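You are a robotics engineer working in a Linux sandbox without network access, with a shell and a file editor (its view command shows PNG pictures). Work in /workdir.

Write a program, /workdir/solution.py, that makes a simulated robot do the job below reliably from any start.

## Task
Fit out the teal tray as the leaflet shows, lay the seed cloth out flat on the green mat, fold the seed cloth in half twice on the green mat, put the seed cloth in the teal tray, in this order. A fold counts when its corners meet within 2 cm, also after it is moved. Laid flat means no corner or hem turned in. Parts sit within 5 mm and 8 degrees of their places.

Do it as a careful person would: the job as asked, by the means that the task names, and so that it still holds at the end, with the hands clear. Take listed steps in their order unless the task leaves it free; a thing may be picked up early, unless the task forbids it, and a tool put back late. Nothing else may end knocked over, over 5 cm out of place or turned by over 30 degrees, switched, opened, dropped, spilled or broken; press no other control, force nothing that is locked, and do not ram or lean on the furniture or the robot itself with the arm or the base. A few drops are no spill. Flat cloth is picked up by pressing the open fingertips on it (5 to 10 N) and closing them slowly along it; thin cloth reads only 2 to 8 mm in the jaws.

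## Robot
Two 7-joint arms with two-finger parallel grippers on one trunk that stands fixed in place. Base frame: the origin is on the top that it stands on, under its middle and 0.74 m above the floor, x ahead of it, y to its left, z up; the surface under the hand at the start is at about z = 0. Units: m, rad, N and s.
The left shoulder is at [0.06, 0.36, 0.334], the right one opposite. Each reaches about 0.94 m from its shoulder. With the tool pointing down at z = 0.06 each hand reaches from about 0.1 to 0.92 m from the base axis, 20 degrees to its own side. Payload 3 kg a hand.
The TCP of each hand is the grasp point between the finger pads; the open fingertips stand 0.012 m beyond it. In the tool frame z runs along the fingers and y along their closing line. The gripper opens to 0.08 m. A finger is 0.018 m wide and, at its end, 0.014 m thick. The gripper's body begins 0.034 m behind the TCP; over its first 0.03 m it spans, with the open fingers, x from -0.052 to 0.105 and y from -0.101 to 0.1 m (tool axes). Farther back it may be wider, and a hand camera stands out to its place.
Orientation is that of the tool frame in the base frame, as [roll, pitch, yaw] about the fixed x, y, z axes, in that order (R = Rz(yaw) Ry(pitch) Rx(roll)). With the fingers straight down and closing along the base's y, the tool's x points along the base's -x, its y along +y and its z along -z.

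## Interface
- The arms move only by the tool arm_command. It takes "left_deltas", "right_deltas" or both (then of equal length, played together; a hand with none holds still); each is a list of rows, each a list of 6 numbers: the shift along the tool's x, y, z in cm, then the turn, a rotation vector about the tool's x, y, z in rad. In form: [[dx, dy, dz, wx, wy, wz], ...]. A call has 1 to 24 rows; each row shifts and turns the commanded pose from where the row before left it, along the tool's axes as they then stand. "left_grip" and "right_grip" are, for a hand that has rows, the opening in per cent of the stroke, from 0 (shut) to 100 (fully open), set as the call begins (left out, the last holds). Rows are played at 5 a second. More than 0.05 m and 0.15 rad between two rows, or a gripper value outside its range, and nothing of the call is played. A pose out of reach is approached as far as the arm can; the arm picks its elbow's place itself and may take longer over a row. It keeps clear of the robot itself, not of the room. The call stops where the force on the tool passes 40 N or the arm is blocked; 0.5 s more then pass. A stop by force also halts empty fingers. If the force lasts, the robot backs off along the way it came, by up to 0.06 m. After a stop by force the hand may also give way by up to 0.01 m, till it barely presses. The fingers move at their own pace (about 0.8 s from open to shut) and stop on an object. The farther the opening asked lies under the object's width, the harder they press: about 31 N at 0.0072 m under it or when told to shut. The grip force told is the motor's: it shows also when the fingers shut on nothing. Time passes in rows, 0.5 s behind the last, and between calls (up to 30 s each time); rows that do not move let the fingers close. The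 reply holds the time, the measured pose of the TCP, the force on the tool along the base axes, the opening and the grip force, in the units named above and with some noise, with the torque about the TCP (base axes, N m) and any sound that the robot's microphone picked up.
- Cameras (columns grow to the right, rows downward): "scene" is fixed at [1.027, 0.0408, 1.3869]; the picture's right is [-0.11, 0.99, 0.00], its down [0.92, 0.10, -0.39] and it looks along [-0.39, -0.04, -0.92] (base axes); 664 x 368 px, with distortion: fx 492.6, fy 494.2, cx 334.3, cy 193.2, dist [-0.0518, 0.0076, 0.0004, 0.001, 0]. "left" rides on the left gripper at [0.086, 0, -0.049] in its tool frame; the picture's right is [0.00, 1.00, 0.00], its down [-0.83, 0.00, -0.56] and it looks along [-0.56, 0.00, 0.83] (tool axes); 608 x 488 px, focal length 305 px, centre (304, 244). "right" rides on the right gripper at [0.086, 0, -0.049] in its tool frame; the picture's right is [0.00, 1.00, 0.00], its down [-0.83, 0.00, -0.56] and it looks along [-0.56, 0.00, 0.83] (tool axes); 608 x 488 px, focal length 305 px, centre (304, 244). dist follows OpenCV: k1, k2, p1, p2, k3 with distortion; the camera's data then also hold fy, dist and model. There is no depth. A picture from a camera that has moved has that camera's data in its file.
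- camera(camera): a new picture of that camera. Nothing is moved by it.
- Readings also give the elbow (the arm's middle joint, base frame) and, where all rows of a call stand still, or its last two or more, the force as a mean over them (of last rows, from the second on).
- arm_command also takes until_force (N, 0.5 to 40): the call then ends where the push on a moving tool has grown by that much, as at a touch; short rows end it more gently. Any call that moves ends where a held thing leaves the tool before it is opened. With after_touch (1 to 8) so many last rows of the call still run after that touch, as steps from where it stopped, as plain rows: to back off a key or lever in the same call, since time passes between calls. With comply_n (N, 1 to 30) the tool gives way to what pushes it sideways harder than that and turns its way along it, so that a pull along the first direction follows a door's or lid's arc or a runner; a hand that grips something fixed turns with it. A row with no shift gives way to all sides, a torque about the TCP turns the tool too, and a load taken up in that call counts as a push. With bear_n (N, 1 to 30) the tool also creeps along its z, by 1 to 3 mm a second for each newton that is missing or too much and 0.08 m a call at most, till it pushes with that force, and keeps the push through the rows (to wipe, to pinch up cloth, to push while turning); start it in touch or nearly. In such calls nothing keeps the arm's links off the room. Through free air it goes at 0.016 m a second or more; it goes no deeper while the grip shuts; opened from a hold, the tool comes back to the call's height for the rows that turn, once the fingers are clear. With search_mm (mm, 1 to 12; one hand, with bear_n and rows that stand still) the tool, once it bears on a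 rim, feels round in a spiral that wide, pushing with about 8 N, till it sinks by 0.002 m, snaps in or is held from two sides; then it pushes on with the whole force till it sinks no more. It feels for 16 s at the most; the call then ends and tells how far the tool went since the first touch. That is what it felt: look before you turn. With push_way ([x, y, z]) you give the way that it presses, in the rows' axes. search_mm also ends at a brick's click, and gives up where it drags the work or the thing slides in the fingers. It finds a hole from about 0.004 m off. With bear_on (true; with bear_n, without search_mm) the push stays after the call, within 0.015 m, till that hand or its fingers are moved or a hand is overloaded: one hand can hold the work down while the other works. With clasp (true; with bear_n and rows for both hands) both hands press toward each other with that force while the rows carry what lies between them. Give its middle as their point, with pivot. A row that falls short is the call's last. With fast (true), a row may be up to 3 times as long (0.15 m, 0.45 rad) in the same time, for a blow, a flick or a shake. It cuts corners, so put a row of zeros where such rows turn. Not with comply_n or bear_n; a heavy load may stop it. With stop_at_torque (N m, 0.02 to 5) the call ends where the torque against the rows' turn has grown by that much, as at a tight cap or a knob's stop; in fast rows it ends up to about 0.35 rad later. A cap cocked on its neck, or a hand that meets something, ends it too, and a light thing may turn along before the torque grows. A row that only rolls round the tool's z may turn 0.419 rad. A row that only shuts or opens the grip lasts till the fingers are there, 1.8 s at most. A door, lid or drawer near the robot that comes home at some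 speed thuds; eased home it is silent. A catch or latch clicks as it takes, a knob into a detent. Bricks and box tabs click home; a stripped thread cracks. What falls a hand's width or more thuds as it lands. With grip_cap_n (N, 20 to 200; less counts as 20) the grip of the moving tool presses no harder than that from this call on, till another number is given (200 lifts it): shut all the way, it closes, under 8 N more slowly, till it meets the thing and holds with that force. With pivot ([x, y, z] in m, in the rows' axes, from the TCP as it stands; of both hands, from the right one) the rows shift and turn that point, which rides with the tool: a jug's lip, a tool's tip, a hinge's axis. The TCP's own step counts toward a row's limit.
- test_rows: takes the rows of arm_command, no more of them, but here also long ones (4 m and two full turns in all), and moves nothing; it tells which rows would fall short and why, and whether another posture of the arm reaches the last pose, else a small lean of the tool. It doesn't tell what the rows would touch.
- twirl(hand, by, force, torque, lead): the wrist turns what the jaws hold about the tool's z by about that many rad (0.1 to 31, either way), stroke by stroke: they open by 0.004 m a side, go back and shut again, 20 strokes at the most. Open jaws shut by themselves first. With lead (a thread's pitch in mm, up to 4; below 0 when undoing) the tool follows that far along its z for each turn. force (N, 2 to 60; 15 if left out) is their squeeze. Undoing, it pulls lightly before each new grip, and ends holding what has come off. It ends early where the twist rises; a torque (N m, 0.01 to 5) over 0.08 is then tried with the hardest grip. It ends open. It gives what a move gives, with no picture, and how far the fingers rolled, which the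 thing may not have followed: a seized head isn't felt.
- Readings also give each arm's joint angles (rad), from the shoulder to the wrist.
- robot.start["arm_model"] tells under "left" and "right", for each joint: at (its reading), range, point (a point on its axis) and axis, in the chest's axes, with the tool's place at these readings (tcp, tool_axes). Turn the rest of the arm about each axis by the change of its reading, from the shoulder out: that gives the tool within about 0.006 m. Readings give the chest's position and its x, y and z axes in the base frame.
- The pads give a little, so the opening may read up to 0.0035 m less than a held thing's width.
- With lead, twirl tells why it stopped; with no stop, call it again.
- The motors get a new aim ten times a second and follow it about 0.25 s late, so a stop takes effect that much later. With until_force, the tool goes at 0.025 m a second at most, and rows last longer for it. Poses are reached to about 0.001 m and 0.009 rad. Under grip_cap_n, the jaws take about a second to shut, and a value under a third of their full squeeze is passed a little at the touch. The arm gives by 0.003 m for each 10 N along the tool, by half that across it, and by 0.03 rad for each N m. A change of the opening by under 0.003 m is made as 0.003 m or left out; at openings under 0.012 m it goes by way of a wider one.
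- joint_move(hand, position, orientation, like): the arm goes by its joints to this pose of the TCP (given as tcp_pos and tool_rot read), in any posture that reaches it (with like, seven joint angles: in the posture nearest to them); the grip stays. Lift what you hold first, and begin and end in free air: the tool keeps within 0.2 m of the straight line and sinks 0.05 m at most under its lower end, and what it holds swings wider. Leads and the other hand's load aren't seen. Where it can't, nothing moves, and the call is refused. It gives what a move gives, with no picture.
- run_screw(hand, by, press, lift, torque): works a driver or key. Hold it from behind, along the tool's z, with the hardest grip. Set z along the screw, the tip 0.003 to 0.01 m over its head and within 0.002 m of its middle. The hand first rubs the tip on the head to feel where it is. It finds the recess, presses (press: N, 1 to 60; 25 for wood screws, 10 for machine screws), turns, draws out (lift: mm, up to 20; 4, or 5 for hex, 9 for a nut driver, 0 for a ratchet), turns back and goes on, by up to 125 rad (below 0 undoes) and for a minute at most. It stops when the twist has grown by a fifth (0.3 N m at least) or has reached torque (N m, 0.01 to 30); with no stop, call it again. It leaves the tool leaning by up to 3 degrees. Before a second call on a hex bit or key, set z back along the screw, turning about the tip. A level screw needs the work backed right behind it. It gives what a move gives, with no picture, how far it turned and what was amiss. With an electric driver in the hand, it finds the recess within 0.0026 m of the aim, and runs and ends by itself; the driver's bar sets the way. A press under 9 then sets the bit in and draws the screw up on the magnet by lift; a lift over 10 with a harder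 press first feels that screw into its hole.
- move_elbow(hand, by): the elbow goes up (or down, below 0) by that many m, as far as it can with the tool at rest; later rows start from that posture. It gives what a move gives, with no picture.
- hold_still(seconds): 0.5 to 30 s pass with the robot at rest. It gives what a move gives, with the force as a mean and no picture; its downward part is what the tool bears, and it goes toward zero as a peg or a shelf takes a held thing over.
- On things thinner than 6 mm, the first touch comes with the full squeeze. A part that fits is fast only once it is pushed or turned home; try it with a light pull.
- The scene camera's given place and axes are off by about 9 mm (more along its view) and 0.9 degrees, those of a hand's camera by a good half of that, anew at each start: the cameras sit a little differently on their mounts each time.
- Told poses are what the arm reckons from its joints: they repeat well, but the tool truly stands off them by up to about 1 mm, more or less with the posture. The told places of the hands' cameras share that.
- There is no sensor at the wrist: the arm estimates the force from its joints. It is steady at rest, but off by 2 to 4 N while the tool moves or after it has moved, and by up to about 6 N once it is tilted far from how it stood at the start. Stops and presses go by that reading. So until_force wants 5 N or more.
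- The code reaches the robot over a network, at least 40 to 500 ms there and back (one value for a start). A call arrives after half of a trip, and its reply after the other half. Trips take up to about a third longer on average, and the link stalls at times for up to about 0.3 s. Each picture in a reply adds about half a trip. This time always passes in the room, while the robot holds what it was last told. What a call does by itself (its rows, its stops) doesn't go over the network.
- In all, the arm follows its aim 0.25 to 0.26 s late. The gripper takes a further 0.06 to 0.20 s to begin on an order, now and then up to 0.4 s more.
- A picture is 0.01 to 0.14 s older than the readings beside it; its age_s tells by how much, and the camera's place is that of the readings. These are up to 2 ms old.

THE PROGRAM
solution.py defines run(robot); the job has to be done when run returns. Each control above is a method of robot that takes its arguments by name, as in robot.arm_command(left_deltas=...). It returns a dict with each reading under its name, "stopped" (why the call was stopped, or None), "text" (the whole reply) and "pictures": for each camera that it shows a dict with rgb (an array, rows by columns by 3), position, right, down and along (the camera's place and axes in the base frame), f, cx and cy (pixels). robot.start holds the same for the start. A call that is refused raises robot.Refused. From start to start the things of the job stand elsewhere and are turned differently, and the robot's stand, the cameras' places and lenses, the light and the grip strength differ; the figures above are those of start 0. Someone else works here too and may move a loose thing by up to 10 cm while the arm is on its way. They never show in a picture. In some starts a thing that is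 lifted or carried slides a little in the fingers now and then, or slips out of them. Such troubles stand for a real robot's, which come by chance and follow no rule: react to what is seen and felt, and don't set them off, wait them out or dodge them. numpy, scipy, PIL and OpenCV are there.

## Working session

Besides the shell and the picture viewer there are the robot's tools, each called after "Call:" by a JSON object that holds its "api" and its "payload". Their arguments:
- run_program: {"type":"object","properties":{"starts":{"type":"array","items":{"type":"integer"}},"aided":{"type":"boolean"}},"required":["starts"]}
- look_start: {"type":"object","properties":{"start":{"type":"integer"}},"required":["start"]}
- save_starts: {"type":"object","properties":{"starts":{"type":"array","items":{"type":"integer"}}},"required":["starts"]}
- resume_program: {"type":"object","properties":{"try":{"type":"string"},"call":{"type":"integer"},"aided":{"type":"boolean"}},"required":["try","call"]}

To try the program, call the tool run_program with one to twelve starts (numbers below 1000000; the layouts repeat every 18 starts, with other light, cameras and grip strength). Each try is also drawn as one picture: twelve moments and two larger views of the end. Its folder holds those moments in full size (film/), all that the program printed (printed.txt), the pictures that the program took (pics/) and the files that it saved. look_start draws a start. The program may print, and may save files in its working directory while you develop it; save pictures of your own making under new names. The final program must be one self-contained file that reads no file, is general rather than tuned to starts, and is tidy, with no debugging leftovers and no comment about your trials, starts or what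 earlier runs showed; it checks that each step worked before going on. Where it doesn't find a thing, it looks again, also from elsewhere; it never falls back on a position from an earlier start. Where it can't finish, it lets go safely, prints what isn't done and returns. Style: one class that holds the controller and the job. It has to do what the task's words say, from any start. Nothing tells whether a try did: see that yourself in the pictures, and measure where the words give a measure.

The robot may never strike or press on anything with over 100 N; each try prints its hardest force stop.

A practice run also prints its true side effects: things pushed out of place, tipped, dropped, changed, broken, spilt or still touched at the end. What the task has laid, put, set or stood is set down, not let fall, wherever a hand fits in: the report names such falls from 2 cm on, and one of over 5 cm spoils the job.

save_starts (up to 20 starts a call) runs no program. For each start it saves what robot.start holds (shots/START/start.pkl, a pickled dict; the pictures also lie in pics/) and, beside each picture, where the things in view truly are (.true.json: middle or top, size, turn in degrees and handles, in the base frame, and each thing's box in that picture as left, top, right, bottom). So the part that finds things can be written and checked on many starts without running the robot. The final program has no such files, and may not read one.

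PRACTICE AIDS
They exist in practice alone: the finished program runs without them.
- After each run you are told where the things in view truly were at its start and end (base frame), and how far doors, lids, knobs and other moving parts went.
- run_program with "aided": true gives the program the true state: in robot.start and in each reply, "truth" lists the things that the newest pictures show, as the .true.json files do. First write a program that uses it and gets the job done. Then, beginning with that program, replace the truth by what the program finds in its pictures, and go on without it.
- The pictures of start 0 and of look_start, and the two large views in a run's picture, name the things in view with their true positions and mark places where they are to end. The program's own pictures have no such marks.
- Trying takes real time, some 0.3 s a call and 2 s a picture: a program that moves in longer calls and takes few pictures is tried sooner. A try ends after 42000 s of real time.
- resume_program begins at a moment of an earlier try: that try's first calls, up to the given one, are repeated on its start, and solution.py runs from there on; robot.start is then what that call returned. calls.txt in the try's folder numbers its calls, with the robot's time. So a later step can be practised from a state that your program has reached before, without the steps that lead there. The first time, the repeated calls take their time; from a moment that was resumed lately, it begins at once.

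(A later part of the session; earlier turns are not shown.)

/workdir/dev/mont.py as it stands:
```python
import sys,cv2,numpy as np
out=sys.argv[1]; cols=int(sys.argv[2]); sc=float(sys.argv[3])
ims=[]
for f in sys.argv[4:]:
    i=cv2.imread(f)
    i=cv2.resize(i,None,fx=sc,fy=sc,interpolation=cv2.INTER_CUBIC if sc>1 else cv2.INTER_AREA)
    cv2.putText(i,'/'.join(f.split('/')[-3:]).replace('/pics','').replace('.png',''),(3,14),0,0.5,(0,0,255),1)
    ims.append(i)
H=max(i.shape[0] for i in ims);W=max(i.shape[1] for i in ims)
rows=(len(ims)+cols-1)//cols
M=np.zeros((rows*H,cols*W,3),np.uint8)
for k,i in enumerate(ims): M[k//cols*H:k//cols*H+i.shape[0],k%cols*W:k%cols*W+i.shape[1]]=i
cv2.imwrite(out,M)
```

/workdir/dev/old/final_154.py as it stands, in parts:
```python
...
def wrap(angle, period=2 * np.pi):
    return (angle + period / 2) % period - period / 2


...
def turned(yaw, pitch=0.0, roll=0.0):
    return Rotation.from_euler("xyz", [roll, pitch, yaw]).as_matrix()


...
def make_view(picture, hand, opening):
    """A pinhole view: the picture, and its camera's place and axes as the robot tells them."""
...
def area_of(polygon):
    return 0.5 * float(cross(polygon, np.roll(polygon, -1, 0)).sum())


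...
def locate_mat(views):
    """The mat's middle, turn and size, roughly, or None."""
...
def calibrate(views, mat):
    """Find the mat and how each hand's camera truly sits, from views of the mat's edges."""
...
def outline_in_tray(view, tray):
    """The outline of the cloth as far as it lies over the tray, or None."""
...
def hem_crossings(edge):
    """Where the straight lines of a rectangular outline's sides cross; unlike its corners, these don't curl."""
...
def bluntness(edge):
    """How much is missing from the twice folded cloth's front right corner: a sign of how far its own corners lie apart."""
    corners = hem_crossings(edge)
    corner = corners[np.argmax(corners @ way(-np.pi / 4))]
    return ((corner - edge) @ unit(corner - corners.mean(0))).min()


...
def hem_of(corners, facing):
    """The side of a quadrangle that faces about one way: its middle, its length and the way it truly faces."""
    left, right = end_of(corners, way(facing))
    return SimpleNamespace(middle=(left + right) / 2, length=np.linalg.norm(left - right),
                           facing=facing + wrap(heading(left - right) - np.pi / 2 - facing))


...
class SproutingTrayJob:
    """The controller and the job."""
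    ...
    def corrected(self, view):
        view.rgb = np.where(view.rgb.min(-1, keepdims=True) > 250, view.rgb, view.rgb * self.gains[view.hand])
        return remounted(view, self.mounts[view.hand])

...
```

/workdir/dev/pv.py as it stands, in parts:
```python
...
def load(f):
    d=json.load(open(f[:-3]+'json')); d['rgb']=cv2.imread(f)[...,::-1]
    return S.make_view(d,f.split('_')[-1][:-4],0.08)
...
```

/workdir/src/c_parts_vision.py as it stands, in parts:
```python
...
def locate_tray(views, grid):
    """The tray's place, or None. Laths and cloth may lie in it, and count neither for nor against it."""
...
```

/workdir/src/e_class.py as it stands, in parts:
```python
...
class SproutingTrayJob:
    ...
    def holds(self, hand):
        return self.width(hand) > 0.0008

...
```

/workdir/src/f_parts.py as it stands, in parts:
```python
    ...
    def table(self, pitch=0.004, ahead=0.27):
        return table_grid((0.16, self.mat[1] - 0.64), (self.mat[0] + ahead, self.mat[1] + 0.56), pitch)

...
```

View /workdir/v/seq154.png

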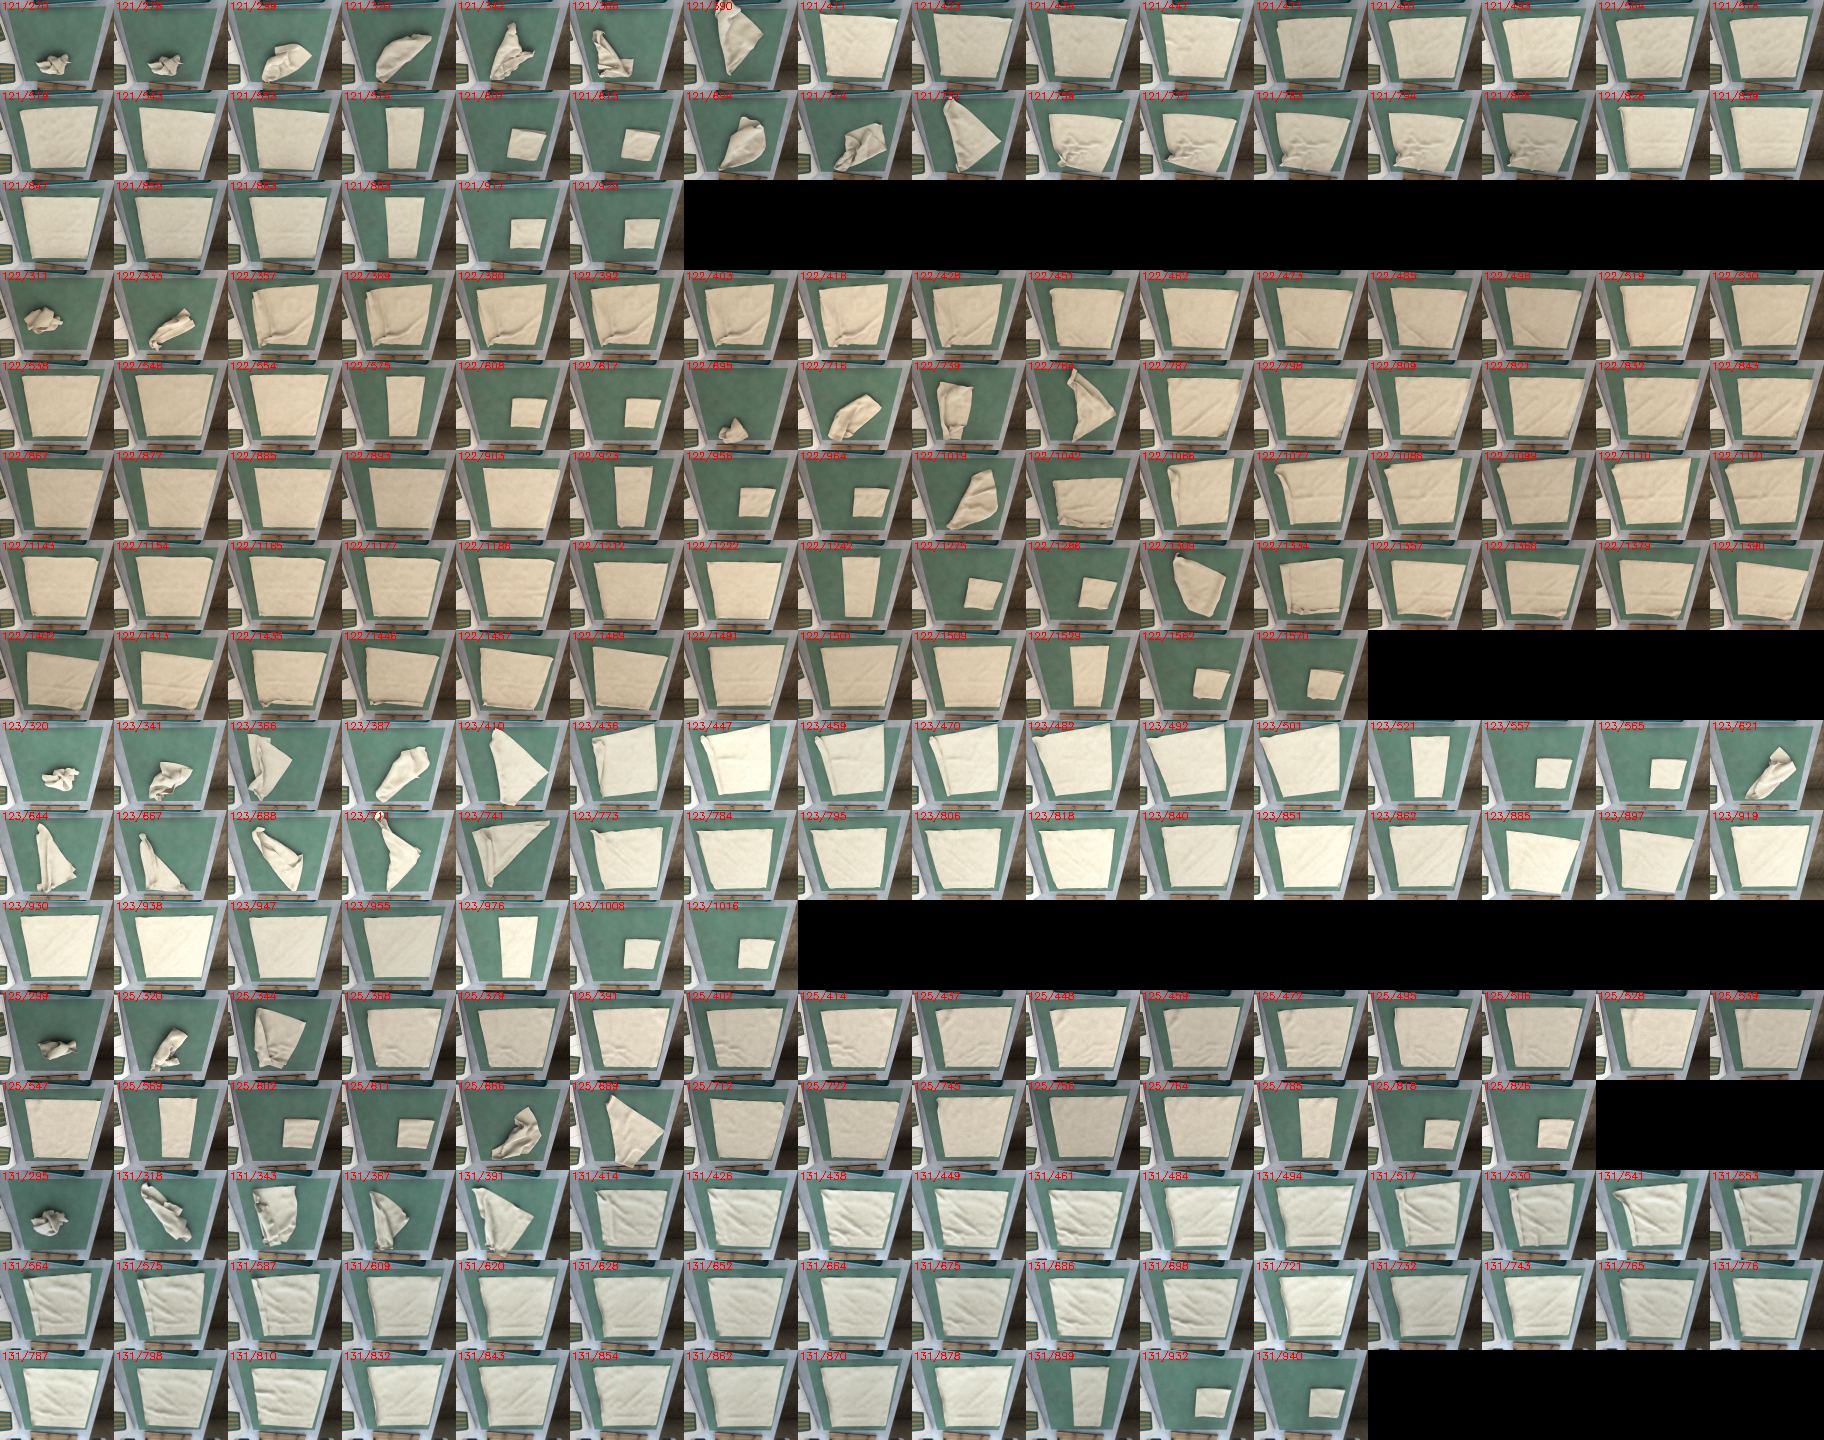

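```bash
cd /workdir && cat > dev/t_traypics.py <<'P'
import sys,glob,json
out=[]
for run in sys.argv[1:]:
  for d in sorted(glob.glob('runs/%s_start*'%run),key=lambda d:int(d.split('start')[1])):
    fs=sorted(glob.glob(d+'/pics/*_left.json'),key=lambda f:int(f.split('/')[-1].split('_')[0]))
    J=[json.load(open(f)) for f in fs]
    w=[k for k,j in enumerate(J) if abs(j['position'][2]-0.41)<0.012]
    if len(w)<2: print(d,'no cloth'); continue
    t=[fs[k] for k,j in enumerate(J) if k>w[1] and abs(j['position'][2]-0.3)<0.012 and j['along'][1]<-0.2 and abs(j['along'][0])<0.1]
    print(d,[f.split('/')[-1].split('_')[0] for f in t])
    out+=[f[:-4]+'png' for f in t[:-1]]
open('/tmp/tray.txt','w').write(' '.join(out))
P
python3 dev/t_traypics.py 139 140 148; python3 dev/t_traypics.py 154; python3 dev/mont.py v/tray154.png 4 0.75 $(cat /tmp/tray.txt)
```

```text
runs/139_start96 ['700']
runs/139_start97 ['541']
runs/139_start98 ['489']
runs/139_start99 ['647']
runs/139_start100 ['798']
runs/139_start101 ['599']
runs/139_start102 ['743', '1117']
runs/139_start103 ['571']
runs/139_start104 ['647']
runs/139_start105 ['625', '1231']
runs/139_start106 ['671']
runs/139_start107 ['550', '1026', '1283']
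runs/140_start108 ['501', '506', '654', '786', '1172']
runs/140_start109 ['676', '681', '886']
runs/140_start110 ['453']
runs/140_start111 ['536']
runs/140_start112 []
runs/140_start113 ['614', '619', '640', '1074']
runs/140_start114 ['590']
runs/140_start115 ['563']
runs/140_start116 []
runs/140_start117 ['490']
runs/140_start118 ['565']
runs/140_start119 ['647', '652', '673', '888', '893', '1094']
runs/148_start17 ['563']
runs/148_start35 ['624']
runs/148_start65 ['495', '500', '755']
runs/148_start96 ['551']
runs/148_start99 ['620']
runs/148_start101 ['631']
runs/148_start104 ['510']
runs/148_start107 []
runs/148_start112 ['676']
runs/148_start116 ['593']
runs/154_start120 ['582']
runs/154_start121 ['644', '649', '671', '954']
runs/154_start122 ['646', '651', '672', '992', '998', '1284', '1598']
runs/154_start123 ['594', '599', '1045']
runs/154_start124 ['570']
runs/154_start125 ['639', '645', '854']
runs/154_start126 ['618']
runs/154_start127 ['633']
runs/154_start128 ['556']
runs/154_start129 ['540']
runs/154_start130 ['452', '694']
runs/154_start131 ['968']
```

View /workdir/v/tray154.png

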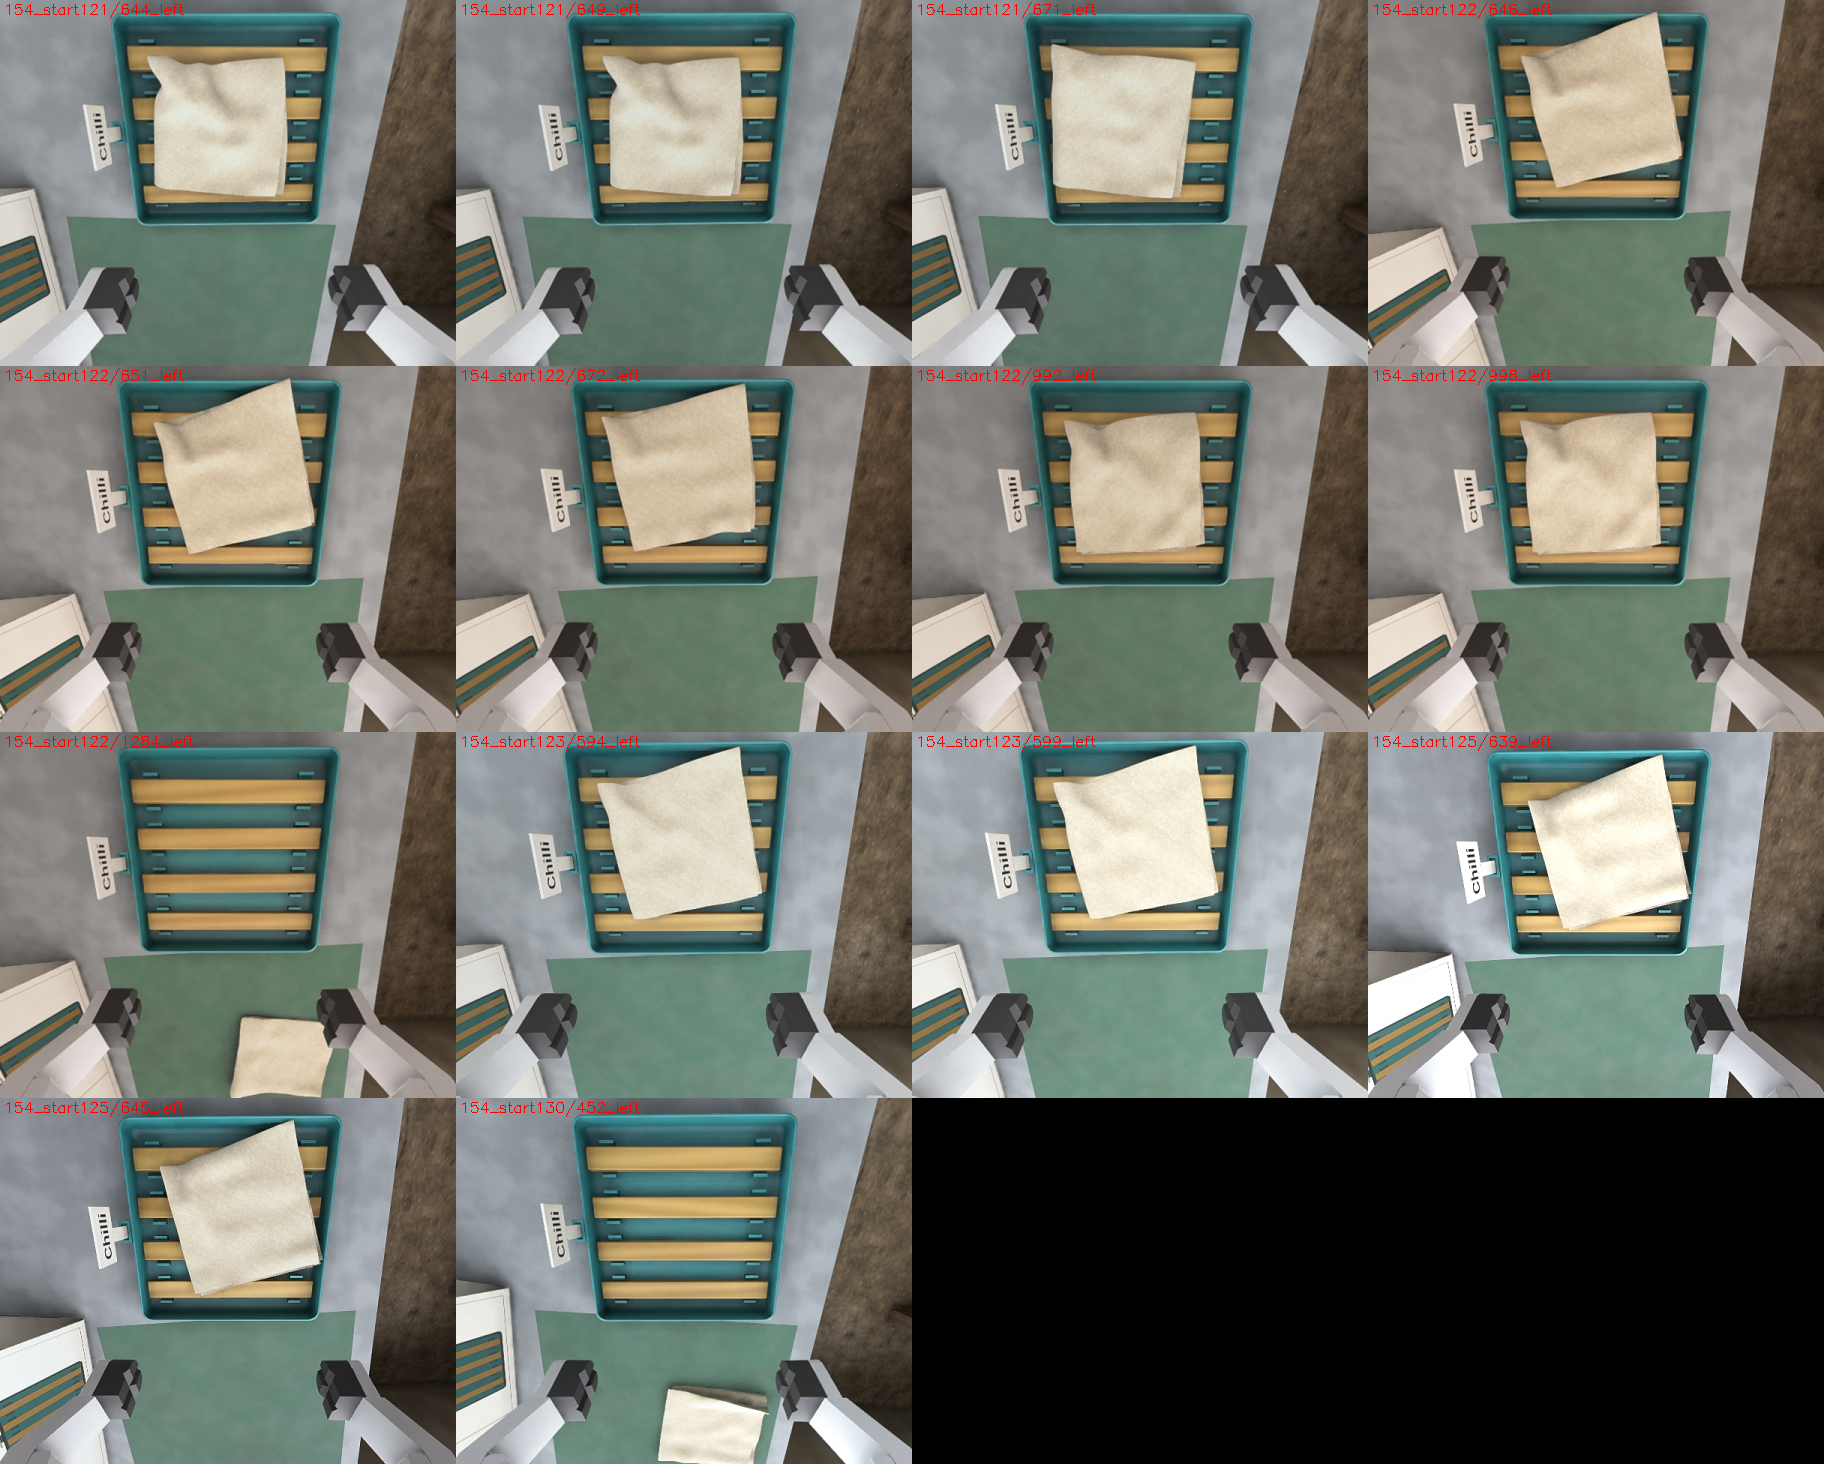

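```bash
cd /workdir && grep -n "def outline_in_tray" -A22 src/d_cloth_vision.py; grep -n "def bluntness" -A14 src/d_cloth_vision.py; grep -n "def see_tray" -A28 src/f_parts.py; grep -n "def make_view" -A14 src/b_vision.py; cat dev/t_stow.py | head -40; ls runs/154_start122/pics | grep -E "^6(3|4|5)[0-9]_.*png"; ls runs/154_start123/pics | grep -E "^(58|59)[0-9]_.*png";  ls runs/154_start125/pics | grep -E "^(63|64)[0-9]_.*png"
```

```text
54:def outline_in_tray(view, tray):
55-    """The outline of the cloth as far as it lies over the tray, or None."""
56-    grid = table_grid(tray[:2] - 0.16, tray[:2] + 0.16, 0.001)
57-    red, blue = chroma(view.rgb, 0.8)
58-    pale = sample(hide_fingers(view, (blue - red > -0.2) & (blue - red < 0.45)), project(view, at(grid, 0.022))) > 0.5
59-    pale &= covered(grid - tray[:2], tray[3], TRAY - 0.004, 0.001) > 0.5
60-    return evened(contour_of(cv2.morphologyEx(pale.astype(np.uint8), cv2.MORPH_OPEN, np.ones((9, 9))), grid))
61-
62-
63-def evened(edge):
64-    """A contour made smooth and anticlockwise, in 2 mm steps, or None if it is too small for the cloth."""
65-    if edge is None or abs(area_of(edge)) < 0.002:
66-        return None
67-    edge = edge if area_of(edge) > 0 else edge[::-1]
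68-    edge = np.mean([np.roll(edge, k, 0) for k in (-1, 0, 1)], 0)
69-    run = np.append(0, np.cumsum(np.linalg.norm(np.roll(edge, -1, 0) - edge, axis=1)))
70-    steps = np.linspace(0, run[-1], round(run[-1] / 0.002), endpoint=False)
71-    return np.column_stack([np.interp(steps, run, np.append(edge[:, k], edge[0, k])) for k in (0, 1)])
72-
73-
74-def inner_angles(edge, span):
75-    ahead, behind = np.roll(edge, -span, 0) - edge, np.roll(edge, span, 0) - edge
76-    return np.degrees(np.arctan2(cross(ahead, behind), (ahead * behind).sum(1)) % (2 * np.pi))
157:def bluntness(edge):
158-    """How much is missing from the twice folded cloth's front right corner: a sign of how far its own corners lie apart."""
159-    corners = hem_crossings(edge)
160-    corner = corners[np.argmax(corners @ way(-np.pi / 4))]
161-    NOTE('   blunt %.1f' % (1000 * ((corner - edge) @ unit(corner - corners.mean(0))).min()))
162-    return ((corner - edge) @ unit(corner - corners.mean(0))).min()
163-
164-
165-def flaws_of(shape):
166-    """Where an open cloth falls short of its square: the points that its hems should reach, each with the way out."""
167-    flaws = []
168-    for k, (corner, side, length, (depth, dent)) in enumerate(zip(shape.corners, shape.sides, shape.lengths, shape.dents)):
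169-        along, lack = unit(side), min(CLOTH - length, 0.02)
170-        inward = left_of(along)
171-        if shape.angles[k] > 114:
46:    def see_tray(self, hand):
47-        """Find the tray afresh from above; returns the view."""
48-        for z in (0.27, 0.37, 0.3):
49-            self.travel(hand, camera_pose(beside(self.tray, (-0.06, 0.0), 0.0), z, self.tray[3], -0.25))
50-            view = self.look(hand)
51-            tray = locate_tray([view], self.table())
52-            if tray is not None:
53-                moved, self.tray = np.linalg.norm((tray - self.tray)[:2]), tray
54-                TRAYERR(self)
55-                if moved < 0.02:
56-                    return view
57-        raise Trouble("the tray was not found")
58-
59-    def tray_stayed(self, hand):
60-        """Whether the tray is still where it was seen."""
61-        tray, share = fit_tray([self.look(hand)], self.tray)
62-        NOTE('   stayed', np.round((tray - self.tray)[[0, 1, 3]] * 1000, 1), round(share, 2))
63-        ahead, aside = (tray - self.tray)[:2] @ turned(self.tray[3])[:2, :2]
64-        return share > 0.3 and abs(ahead) < 0.01 and abs(aside) < 0.004
65-
66-    # ------------------------------------------------------------ moving rigid things
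67-
68-    def rise(self, hands):
69-        low = {hand: raised(self.aim[hand], SAFE_HEIGHT - self.aim[hand][2]) for hand in hands
70-               if self.aim[hand][2] < SAFE_HEIGHT - 0.03}
71-        if low:
72-            self.move(low, step=0.03)
73-
74-    def travel(self, hand, goal):
3:def make_view(picture, hand, opening):
4-    """A pinhole view: the picture, and its camera's place and axes as the robot tells them."""
5-    rgb = np.asarray(picture["rgb"], np.float32)
6-    f, cx, cy = picture["f"], picture["cx"], picture["cy"]
7-    if picture.get("dist") is not None:
8-        lens = np.array([[f, 0, cx], [0, picture.get("fy", f), cy], [0, 0, 1.0]])
9-        ideal = np.array([[f, 0, cx], [0, f, cy], [0, 0, 1.0]])
10-        rgb = cv2.undistort(rgb, lens, np.asarray(picture["dist"], float), None, ideal)
11-    axes = Rotation.from_matrix(np.column_stack([picture[k] for k in ("right", "down", "along")]))
12-    return SimpleNamespace(hand=hand, opening=opening, rgb=rgb, place=np.asarray(picture["position"], float),
13-                           axes=axes.as_matrix(), f=f, centre=np.array([cx, cy], float))
14-
15-
16-def remounted(view, offset):
17-    """The view with its camera shifted and turned in its own axes."""
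"""corner offsets from A through the stow, in the stack's own axes"""
import sys,glob,re,numpy as np
for d in sorted(sum([glob.glob('/workdir/runs/%s_start*'%r) for r in sys.argv[1:]],[])):
    L=open(d+'/log.txt').read().split('\n'); out=''
    for k,l in enumerate(L):
        if l.startswith('show') and ' take ' in l: out=d.split('runs/')[1]+' s'+l.split()[1]+' '+[x for x in L[:k] if 'CN FOLDED' in x][-1].split()[-2]
        if out and ' lifted ' in l: out+=' '+re.search(r'w[\d.]+',l)[0]
        if out and ' pressed ' in l: out+=' z'+re.search(r'(\d+)\] F',l)[1]
        if out and l.startswith('   CN'):
            out+=' %s %s'%(l.split()[1],l.split()[-2])
            if 'END' in l: print(out,l.split()[2]); out=''
635_left.png
644_left.png
646_left.png
649_left.png
651_left.png
584_left.png
592_left.png
594_left.png
597_left.png
599_left.png
637_left.png
639_left.png
642_left.png
645_left.png
```

```bash
cd /workdir && grep -n "def locate_tray" -A16 src/c_parts_vision.py; grep -n "def table(self" -A4 src/f_parts.py; cat > dev/t_intray.py <<'P'
import sys,glob,json,cv2,numpy as np,importlib.util
sp=importlib.util.spec_from_file_location('s','/workdir/dev/old/final_154.py'); S=importlib.util.module_from_spec(sp); sp.loader.exec_module(S)
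def view(f):
    j=json.load(open(f)); j['rgb']=cv2.imread(f[:-4]+'png')[...,::-1]
    return S.make_view(j,f.split('_')[-1][:-5],0.08)
def one(d):
    num=lambda f:int(f.split('/')[-1].split('_')[0])
    al=sorted([f for f in glob.glob(d+'/pics/*.json') if 'scene' not in f and 'true' not in f and num(f)>0],key=num)
    vs=[view(f) for f in al[:6]]
    gains,mounts,mat=S.calibrate(vs,S.locate_mat(vs[:2]))
    job=S.SproutingTrayJob.__new__(S.SproutingTrayJob); job.gains,job.mounts,job.mat=gains,mounts,mat
    fs=[f for f in al if 'left' in f]; J=[json.load(open(f)) for f in fs]
    w=[k for k,j in enumerate(J) if abs(j['position'][2]-0.41)<0.012]
    out=[]; last=-99
    for k,j in enumerate(J):
        if len(w)>1 and k>w[1] and abs(j['position'][2]-0.3)<0.012 and j['along'][1]<-0.2 and abs(j['along'][0])<0.1:
            new=num(fs[k])-last>60; last=num(fs[k])
            if not new: continue
            a,b=job.corrected(view(fs[k-1])),job.corrected(view(fs[k]))
            tray=S.locate_tray([a],job.table()); e=S.outline_in_tray(b,tray)
            if e is None: continue
            R=S.turned(tray[3])[:2,:2]; l=(e-tray[:2])@R*1000; l2=(S.outline_in_tray(a,tray)-tray[:2])@R*1000
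            c=S.hem_crossings(e); turn=np.degrees(np.mean([S.wrap(S.hem_of(c,tray[3]+f).facing-tray[3]-f) for f in (0,-np.pi/2)]))
            out.append('%-14s %5d x %4.0f %4.0f y %4.0f %4.0f | other x %4.0f y %4.0f | turn %5.1f trayyaw %5.1f blunt %.1f area %.3f'%(d[5:],last,l[:,0].min(),l[:,0].max(),l[:,1].min(),l[:,1].max(),l2[:,0].max(),l2[:,1].max(),turn,np.degrees(tray[3]),1000*S.bluntness(e),S.area_of(e)/S.CLOTH**2))
    return out
if __name__=='__main__':
    from multiprocessing import Pool
    ds=sum([sorted(glob.glob('runs/%s_start*'%r),key=lambda d:int(d.split('start')[1])) for r in sys.argv[1:]],[])
    for o in Pool(4).map(one,ds):
        for l in o: print(l)
P
OMP_NUM_THREADS=1 python3 dev/t_intray.py 139 140 154; python3 - <<'P'
import cv2,numpy as np
fs=['122/pics/644','122/pics/646','123/pics/592','123/pics/594','125/pics/637','125/pics/639']
ims=[cv2.resize(cv2.imread(f'/workdir/runs/154_start{f}_left.png')[0:320,110:500],None,fx=1.5,fy=1.5,interpolation=cv2.INTER_CUBIC) for f in fs]
cv2.imwrite('/workdir/v/turned.png',np.vstack([np.hstack(ims[0::2]),np.hstack(ims[1::2])]))
P
```

```text
107:def locate_tray(views, grid):
108-    """The tray's place, or None. Laths and cloth may lie in it, and count neither for nor against it."""
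109-    votes = [np.where((yellowness(view) > 0.3) | pale_mask(view.rgb, 240), np.nan, 2 * ramp(tealness(view), 0.2, 0.5) - 1)
110-             for view in views]
111-    score, guess = find_box({TRAY[2] / 2: mean_map(views, votes, grid, 0.025)}, grid, TRAY, 45)
112-    place, share = fit_tray(views, guess)
113-    return place if score > -0.45 and share > 0.4 else None
114-
115-
116-def locate_pocket(view, tray):
117-    """The middle of the pocket's dark slot, or None if it is not about where the tray has it."""
118-    cells = table_grid((-0.0065, -0.0125), (0.0065, 0.0125), 0.00025)
119-    spots = tray[:2] + (POCKET + cells) @ turned(tray[3])[:2, :2].T
120-    green = sample(np.ascontiguousarray(view.rgb[..., 1]), project(view, at(spots, POCKET_THROAT)))
121-    light = cv2.blur(green, (57, 11))[5:-5, 28:-28]
122-    if light.min() > 0.6 * np.median(green):
123-        return None
3:    def table(self, pitch=0.004, ahead=0.27):
4-        return table_grid((0.16, self.mat[1] - 0.64), (self.mat[0] + ahead, self.mat[1] + 0.56), pitch)
5-
6-    def seat(self, slot):
7-        return beside(self.tray, (0.0, slot), TRAY_FLOOR + LATH[2] / 2)
139_start96      700 x  -81   89 y  -69   98 | other x   90 y   99 | turn   5.8 trayyaw  -0.6 blunt 3.4 area 0.251
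139_start97      541 x  -82   85 y  -75   84 | other x   85 y   85 | turn   1.7 trayyaw  -2.0 blunt 5.1 area 0.244
139_start98      489 x  -92   78 y  -78   88 | other x   78 y   89 | turn  -1.9 trayyaw  -6.0 blunt 5.1 area 0.258
139_start99      647 x  -80  103 y  -73  105 | other x  103 y  105 | turn   9.9 trayyaw   4.0 blunt 4.3 area 0.257
139_start100     798 x  -86   77 y  -75   82 | other x   77 y   83 | turn   1.1 trayyaw   0.1 blunt 7.3 area 0.240
139_start101     599 x  -77   83 y  -74   85 | other x   83 y   87 | turn   1.3 trayyaw  -6.9 blunt 5.5 area 0.237
139_start102    1117 x  -76   92 y  -69   96 | other x   91 y   97 | turn   4.2 trayyaw -11.2 blunt 7.0 area 0.246
139_start103     571 x  -85   81 y  -73   86 | other x   82 y   89 | turn  -0.2 trayyaw   2.8 blunt 3.1 area 0.251
139_start104     647 x  -84   81 y  -76   82 | other x   82 y   82 | turn  -0.8 trayyaw  -3.3 blunt 7.4 area 0.248
139_start105    1231 x  -81   84 y  -73   87 | other x   85 y   87 | turn   5.2 trayyaw  -1.7 blunt 7.7 area 0.237
139_start106     671 x  -78   95 y  -76   89 | other x   96 y   91 | turn   6.3 trayyaw  -2.5 blunt 4.9 area 0.250
139_start107    1283 x  -85   82 y  -80   82 | other x   86 y   88 | turn  -1.2 trayyaw  -3.8 blunt 5.0 area 0.258
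140_start108     501 x  -86   97 y  -74  109 | other x   98 y  108 | turn  13.0 trayyaw   3.5 blunt 8.4 area 0.252
140_start108    1172 x  -87   77 y  -74   84 | other x   78 y   88 | turn  -0.2 trayyaw   3.6 blunt 4.6 area 0.249
140_start109     676 x  -83  107 y  -69  112 | other x  106 y  112 | turn  16.4 trayyaw  -5.5 blunt 6.9 area 0.250
140_start109     886 x  -87   79 y  -75   82 | other x   79 y   85 | turn   1.3 trayyaw  -5.5 blunt 5.5 area 0.240
140_start110     453 x  -81   88 y  -75   89 | other x   87 y   88 | turn   4.0 trayyaw  -1.9 blunt 7.5 area 0.249
140_start111     536 x  -87   80 y  -77   82 | other x   82 y   82 | turn   1.7 trayyaw -12.3 blunt 5.8 area 0.251
140_start113     614 x  -85  101 y  -74  108 | other x  103 y  110 | turn  14.7 trayyaw  -7.1 blunt 5.3 area 0.240
140_start113    1074 x  -83   82 y  -73   89 | other x   84 y   90 | turn   5.0 trayyaw  -7.1 blunt 3.6 area 0.242
140_start114     590 x  -87   77 y  -77   82 | other x   78 y   82 | turn   0.9 trayyaw  -0.7 blunt 3.8 area 0.249
140_start115     563 x  -87   78 y  -76   82 | other x   77 y   82 | turn   1.1 trayyaw  -3.0 blunt 6.4 area 0.244
140_start117     490 x  -81   90 y  -73   89 | other x   90 y   89 | turn   4.1 trayyaw   5.8 blunt 5.3 area 0.254
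140_start118     565 x  -90   75 y  -74   84 | other x   76 y   87 | turn   1.5 trayyaw   0.1 blunt 2.7 area 0.249
140_start119     647 x  -75  107 y  -90  104 | other x  109 y  105 | turn  16.2 trayyaw  -7.2 blunt 2.3 area 0.254
140_start119     888 x  -82  112 y  -75  107 | other x  112 y  106 | turn  16.7 trayyaw  -7.2 blunt 6.7 area 0.251
140_start119    1094 x  -85   82 y  -77   83 | other x   83 y   84 | turn   2.8 trayyaw  -7.2 blunt 5.2 area 0.249
154_start120     582 x  -79   88 y  -75   91 | other x   88 y   94 | turn   3.9 trayyaw -11.6 blunt 6.3 area 0.254
154_start121     644 x  -91   72 y  -83   79 | other x   73 y   82 | turn  -0.8 trayyaw   2.6 blunt 8.9 area 0.236
154_start121     954 x  -89   75 y  -77   83 | other x   76 y   88 | turn   1.1 trayyaw   2.5 blunt 4.9 area 0.240
154_start122     646 x  -81  107 y  -73  112 | other x  107 y  112 | turn  15.2 trayyaw  -3.4 blunt 5.0 area 0.255
154_start122     992 x  -84   83 y  -75   89 | other x   81 y   88 | turn   5.0 trayyaw  -3.5 blunt 8.7 area 0.245
154_start122    1598 x  -83   80 y  -78   82 | other x   80 y   85 | turn   0.9 trayyaw  -3.4 blunt 3.6 area 0.247
154_start123     594 x  -86  100 y  -73  112 | other x  100 y  112 | turn  12.2 trayyaw  -1.7 blunt 4.1 area 0.255
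154_start123    1045 x  -78   94 y  -73  101 | other x   94 y  102 | turn   8.6 trayyaw  -1.7 blunt 5.6 area 0.243
154_start124     570 x  -79   86 y  -71   91 | other x   87 y   91 | turn   5.4 trayyaw  -2.0 blunt 7.2 area 0.240
154_start125     639 x  -77  112 y  -84  111 | other x  112 y  112 | turn  16.0 trayyaw  -4.1 blunt 6.0 area 0.260
154_start125     854 x  -89   77 y  -80   83 | other x   77 y   84 | turn  -0.6 trayyaw  -4.2 blunt 3.7 area 0.255
154_start126     618 x  -83   85 y  -76   83 | other x   86 y   88 | turn   0.9 trayyaw   4.0 blunt 2.0 area 0.255
154_start127     633 x  -91   74 y  -78   84 | other x   75 y   88 | turn  -0.3 trayyaw  -5.7 blunt 5.8 area 0.244
154_start128     556 x  -82   84 y  -71   85 | other x   84 y   88 | turn   1.3 trayyaw  -1.9 blunt 2.5 area 0.249
154_start129     540 x  -87   81 y  -76   83 | other x   83 y   87 | turn   0.7 trayyaw -12.4 blunt 5.5 area 0.250
154_start130     694 x  -82   84 y  -73   84 | other x   85 y   88 | turn   1.1 trayyaw   3.7 blunt 3.7 area 0.252
154_start131     968 x  -81   86 y  -76   88 | other x   87 y   88 | turn   2.8 trayyaw  -7.1 blunt 2.9 area 0.256
```

View /workdir/v/turned.png

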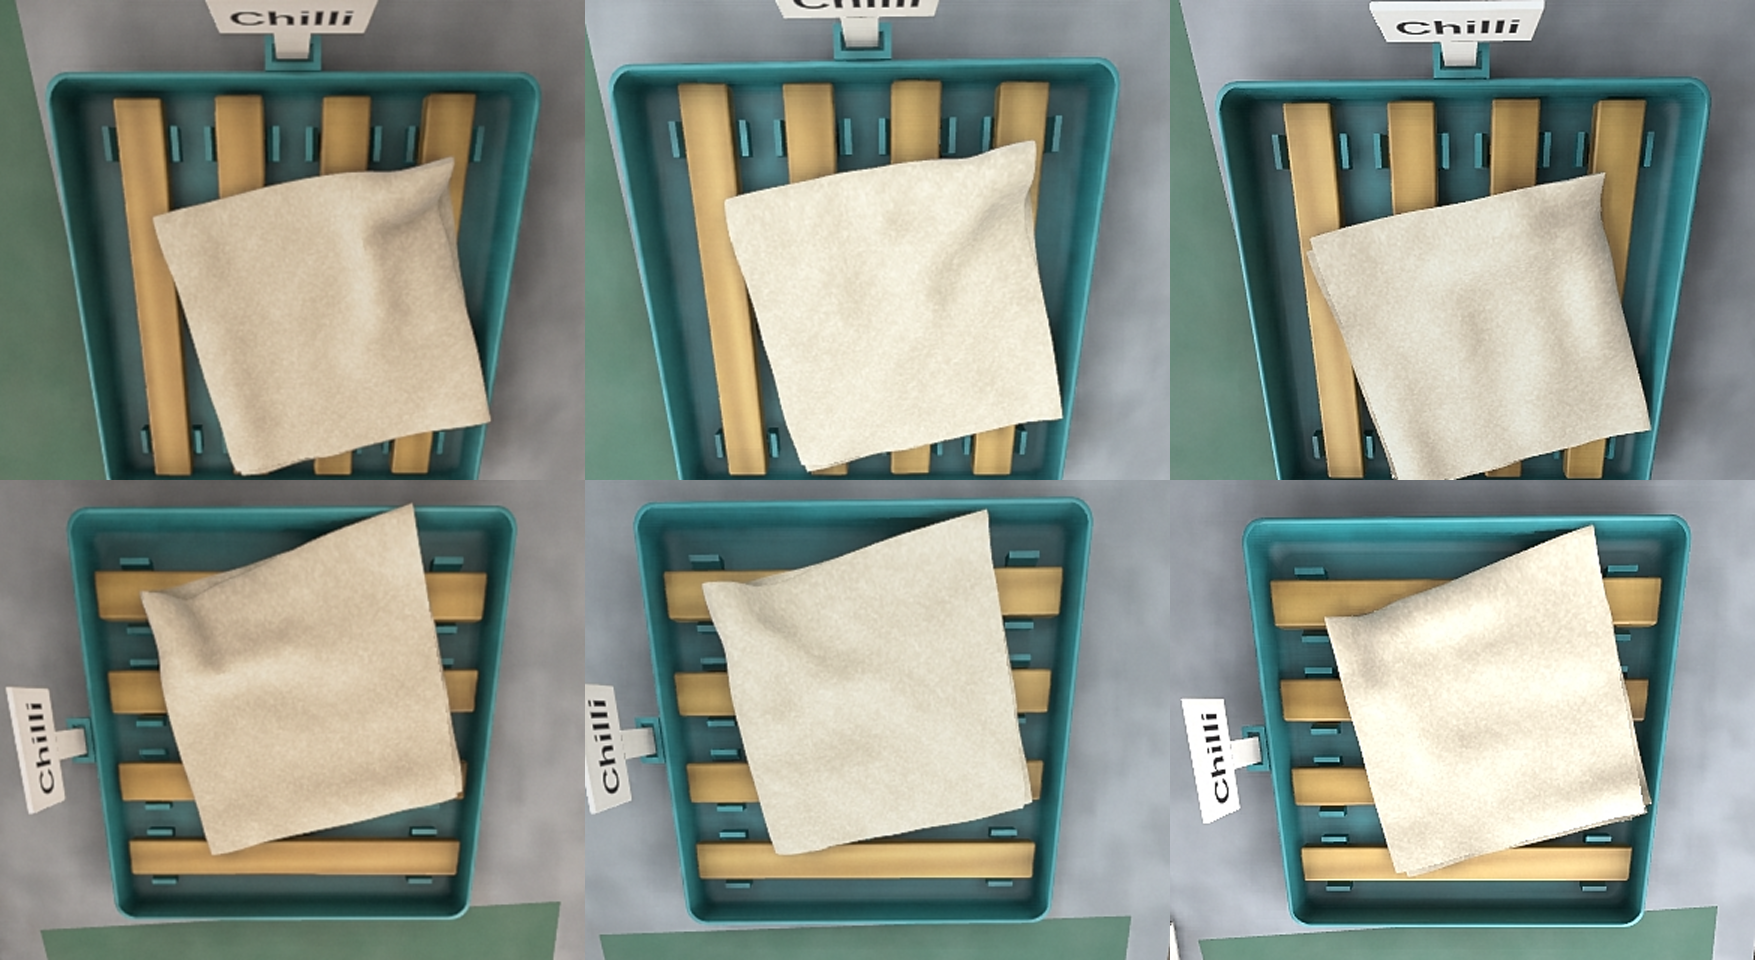

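```bash
cd /workdir && cat dev/callof.py; for a in "122 635" "123 584"; do set -- $a; python3 dev/callof.py 154_start$1 $2 2>&1 | tail -2; done; ls runs/154_start125/pics | grep -E "^6[12][0-9]_.*png"; ls runs/154_start127/pics | grep -E "^6[0-3][0-9]_.*png"; cat runs/154_start122/pics/635_left.json | head -c 700; python3 dev/mont.py v/hold.png 2 1 runs/154_start122/pics/635_left.png runs/154_start123/pics/584_left.png
```

```text
import sys,re
# call number of the look after fold 1, and the show file after it
for d in sys.argv[1:]:
    L=open('runs/'+d+'/log.txt').read().split('\n'); i=next(k for k,l in enumerate(L) if 'CN FOLDED' in l)
    t=float(next(l for l in L[i:] if ' pressed ' in l).split()[0]); sh=next(l for l in L[i:] if l.startswith('show')).split()[1]
    c=[l.split() for l in open('runs/'+d+'/calls.txt') if 'camera' in l and float(l.split()[1])<t]
    print(d,c[-1][0],'show',sh)
      ~~~~^^^^^^^^^^^^^^^^^^^^^^
FileNotFoundError: [Errno 2] No such file or directory: 'runs/154_start122/log.txt'
      ~~~~^^^^^^^^^^^^^^^^^^^^^^
FileNotFoundError: [Errno 2] No such file or directory: 'runs/154_start123/log.txt'
611_left.png
612_right.png
629_left.png
603_left.png
605_left.png
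606_right.png
623_left.png
631_left.png
633_left.png
{"position": [0.5633, 0.2047, 0.1425], "right": [0.9999, 0.0133, 0.0005], "down": [0.0133, -0.9999, -0.003], "along": [0.0005, 0.003, -1.0], "f": 304.9, "cx": 304.0, "cy": 244.0, "age_s": 0.028}
```

View /workdir/v/hold.png

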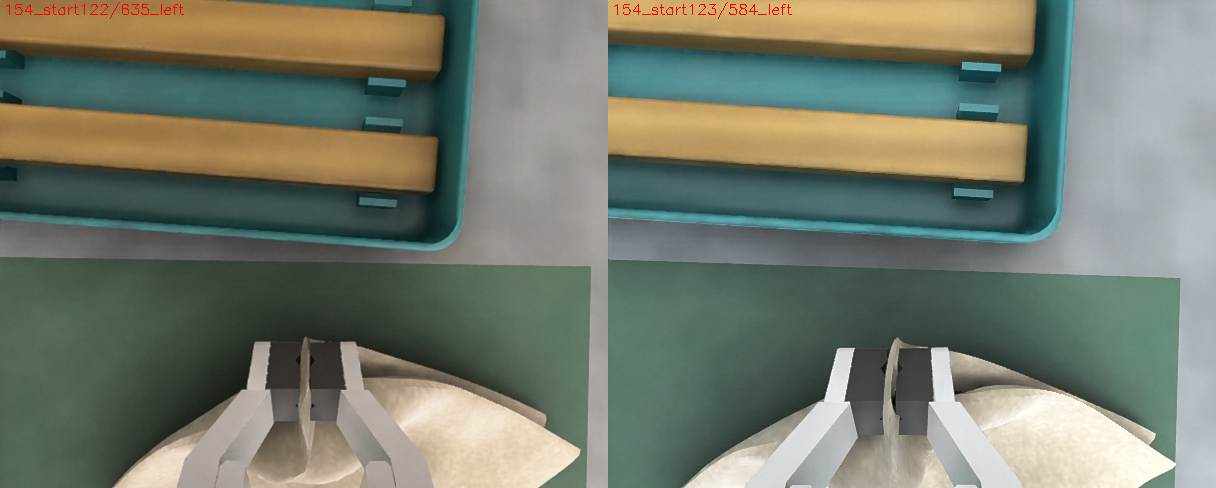

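```bash
cd /workdir && OMP_NUM_THREADS=1 python3 dev/t_intray.py 139 140 154 > /tmp/intray.txt; python3 - <<'P'
import cv2,numpy as np,glob,json,re
rows=[]
for l in open('/tmp/intray.txt'):
    d,n=l.split()[:2]; n=int(n); t=float(re.search(r'turn +(\S+)',l)[1])
    fs=[f for f in glob.glob(f'runs/{d}/pics/*_left.json') if n-20<int(f.split('/')[-1].split('_')[0])<n and json.load(open(f))['position'][2]<0.16]
    if not fs: continue
    i=cv2.resize(cv2.imread(fs[0][:-4]+'png')[300:],None,fx=0.6,fy=0.6,interpolation=cv2.INTER_AREA)
    cv2.putText(i,'%s/%s %.0f'%(d[9:],fs[0].split('/')[-1].split('_')[0],t),(2,14),0,0.5,(0,0,255),1); rows.append((t,i))
rows=[i for t,i in sorted(rows,key=lambda r:r[0])]; rows+=[np.zeros_like(rows[0])]*(-len(rows)%5)
cv2.imwrite('v/holds.png',np.vstack([np.hstack(rows[k:k+5]) for k in range(0,len(rows),5)]))
P
```

```text
(no output)
```

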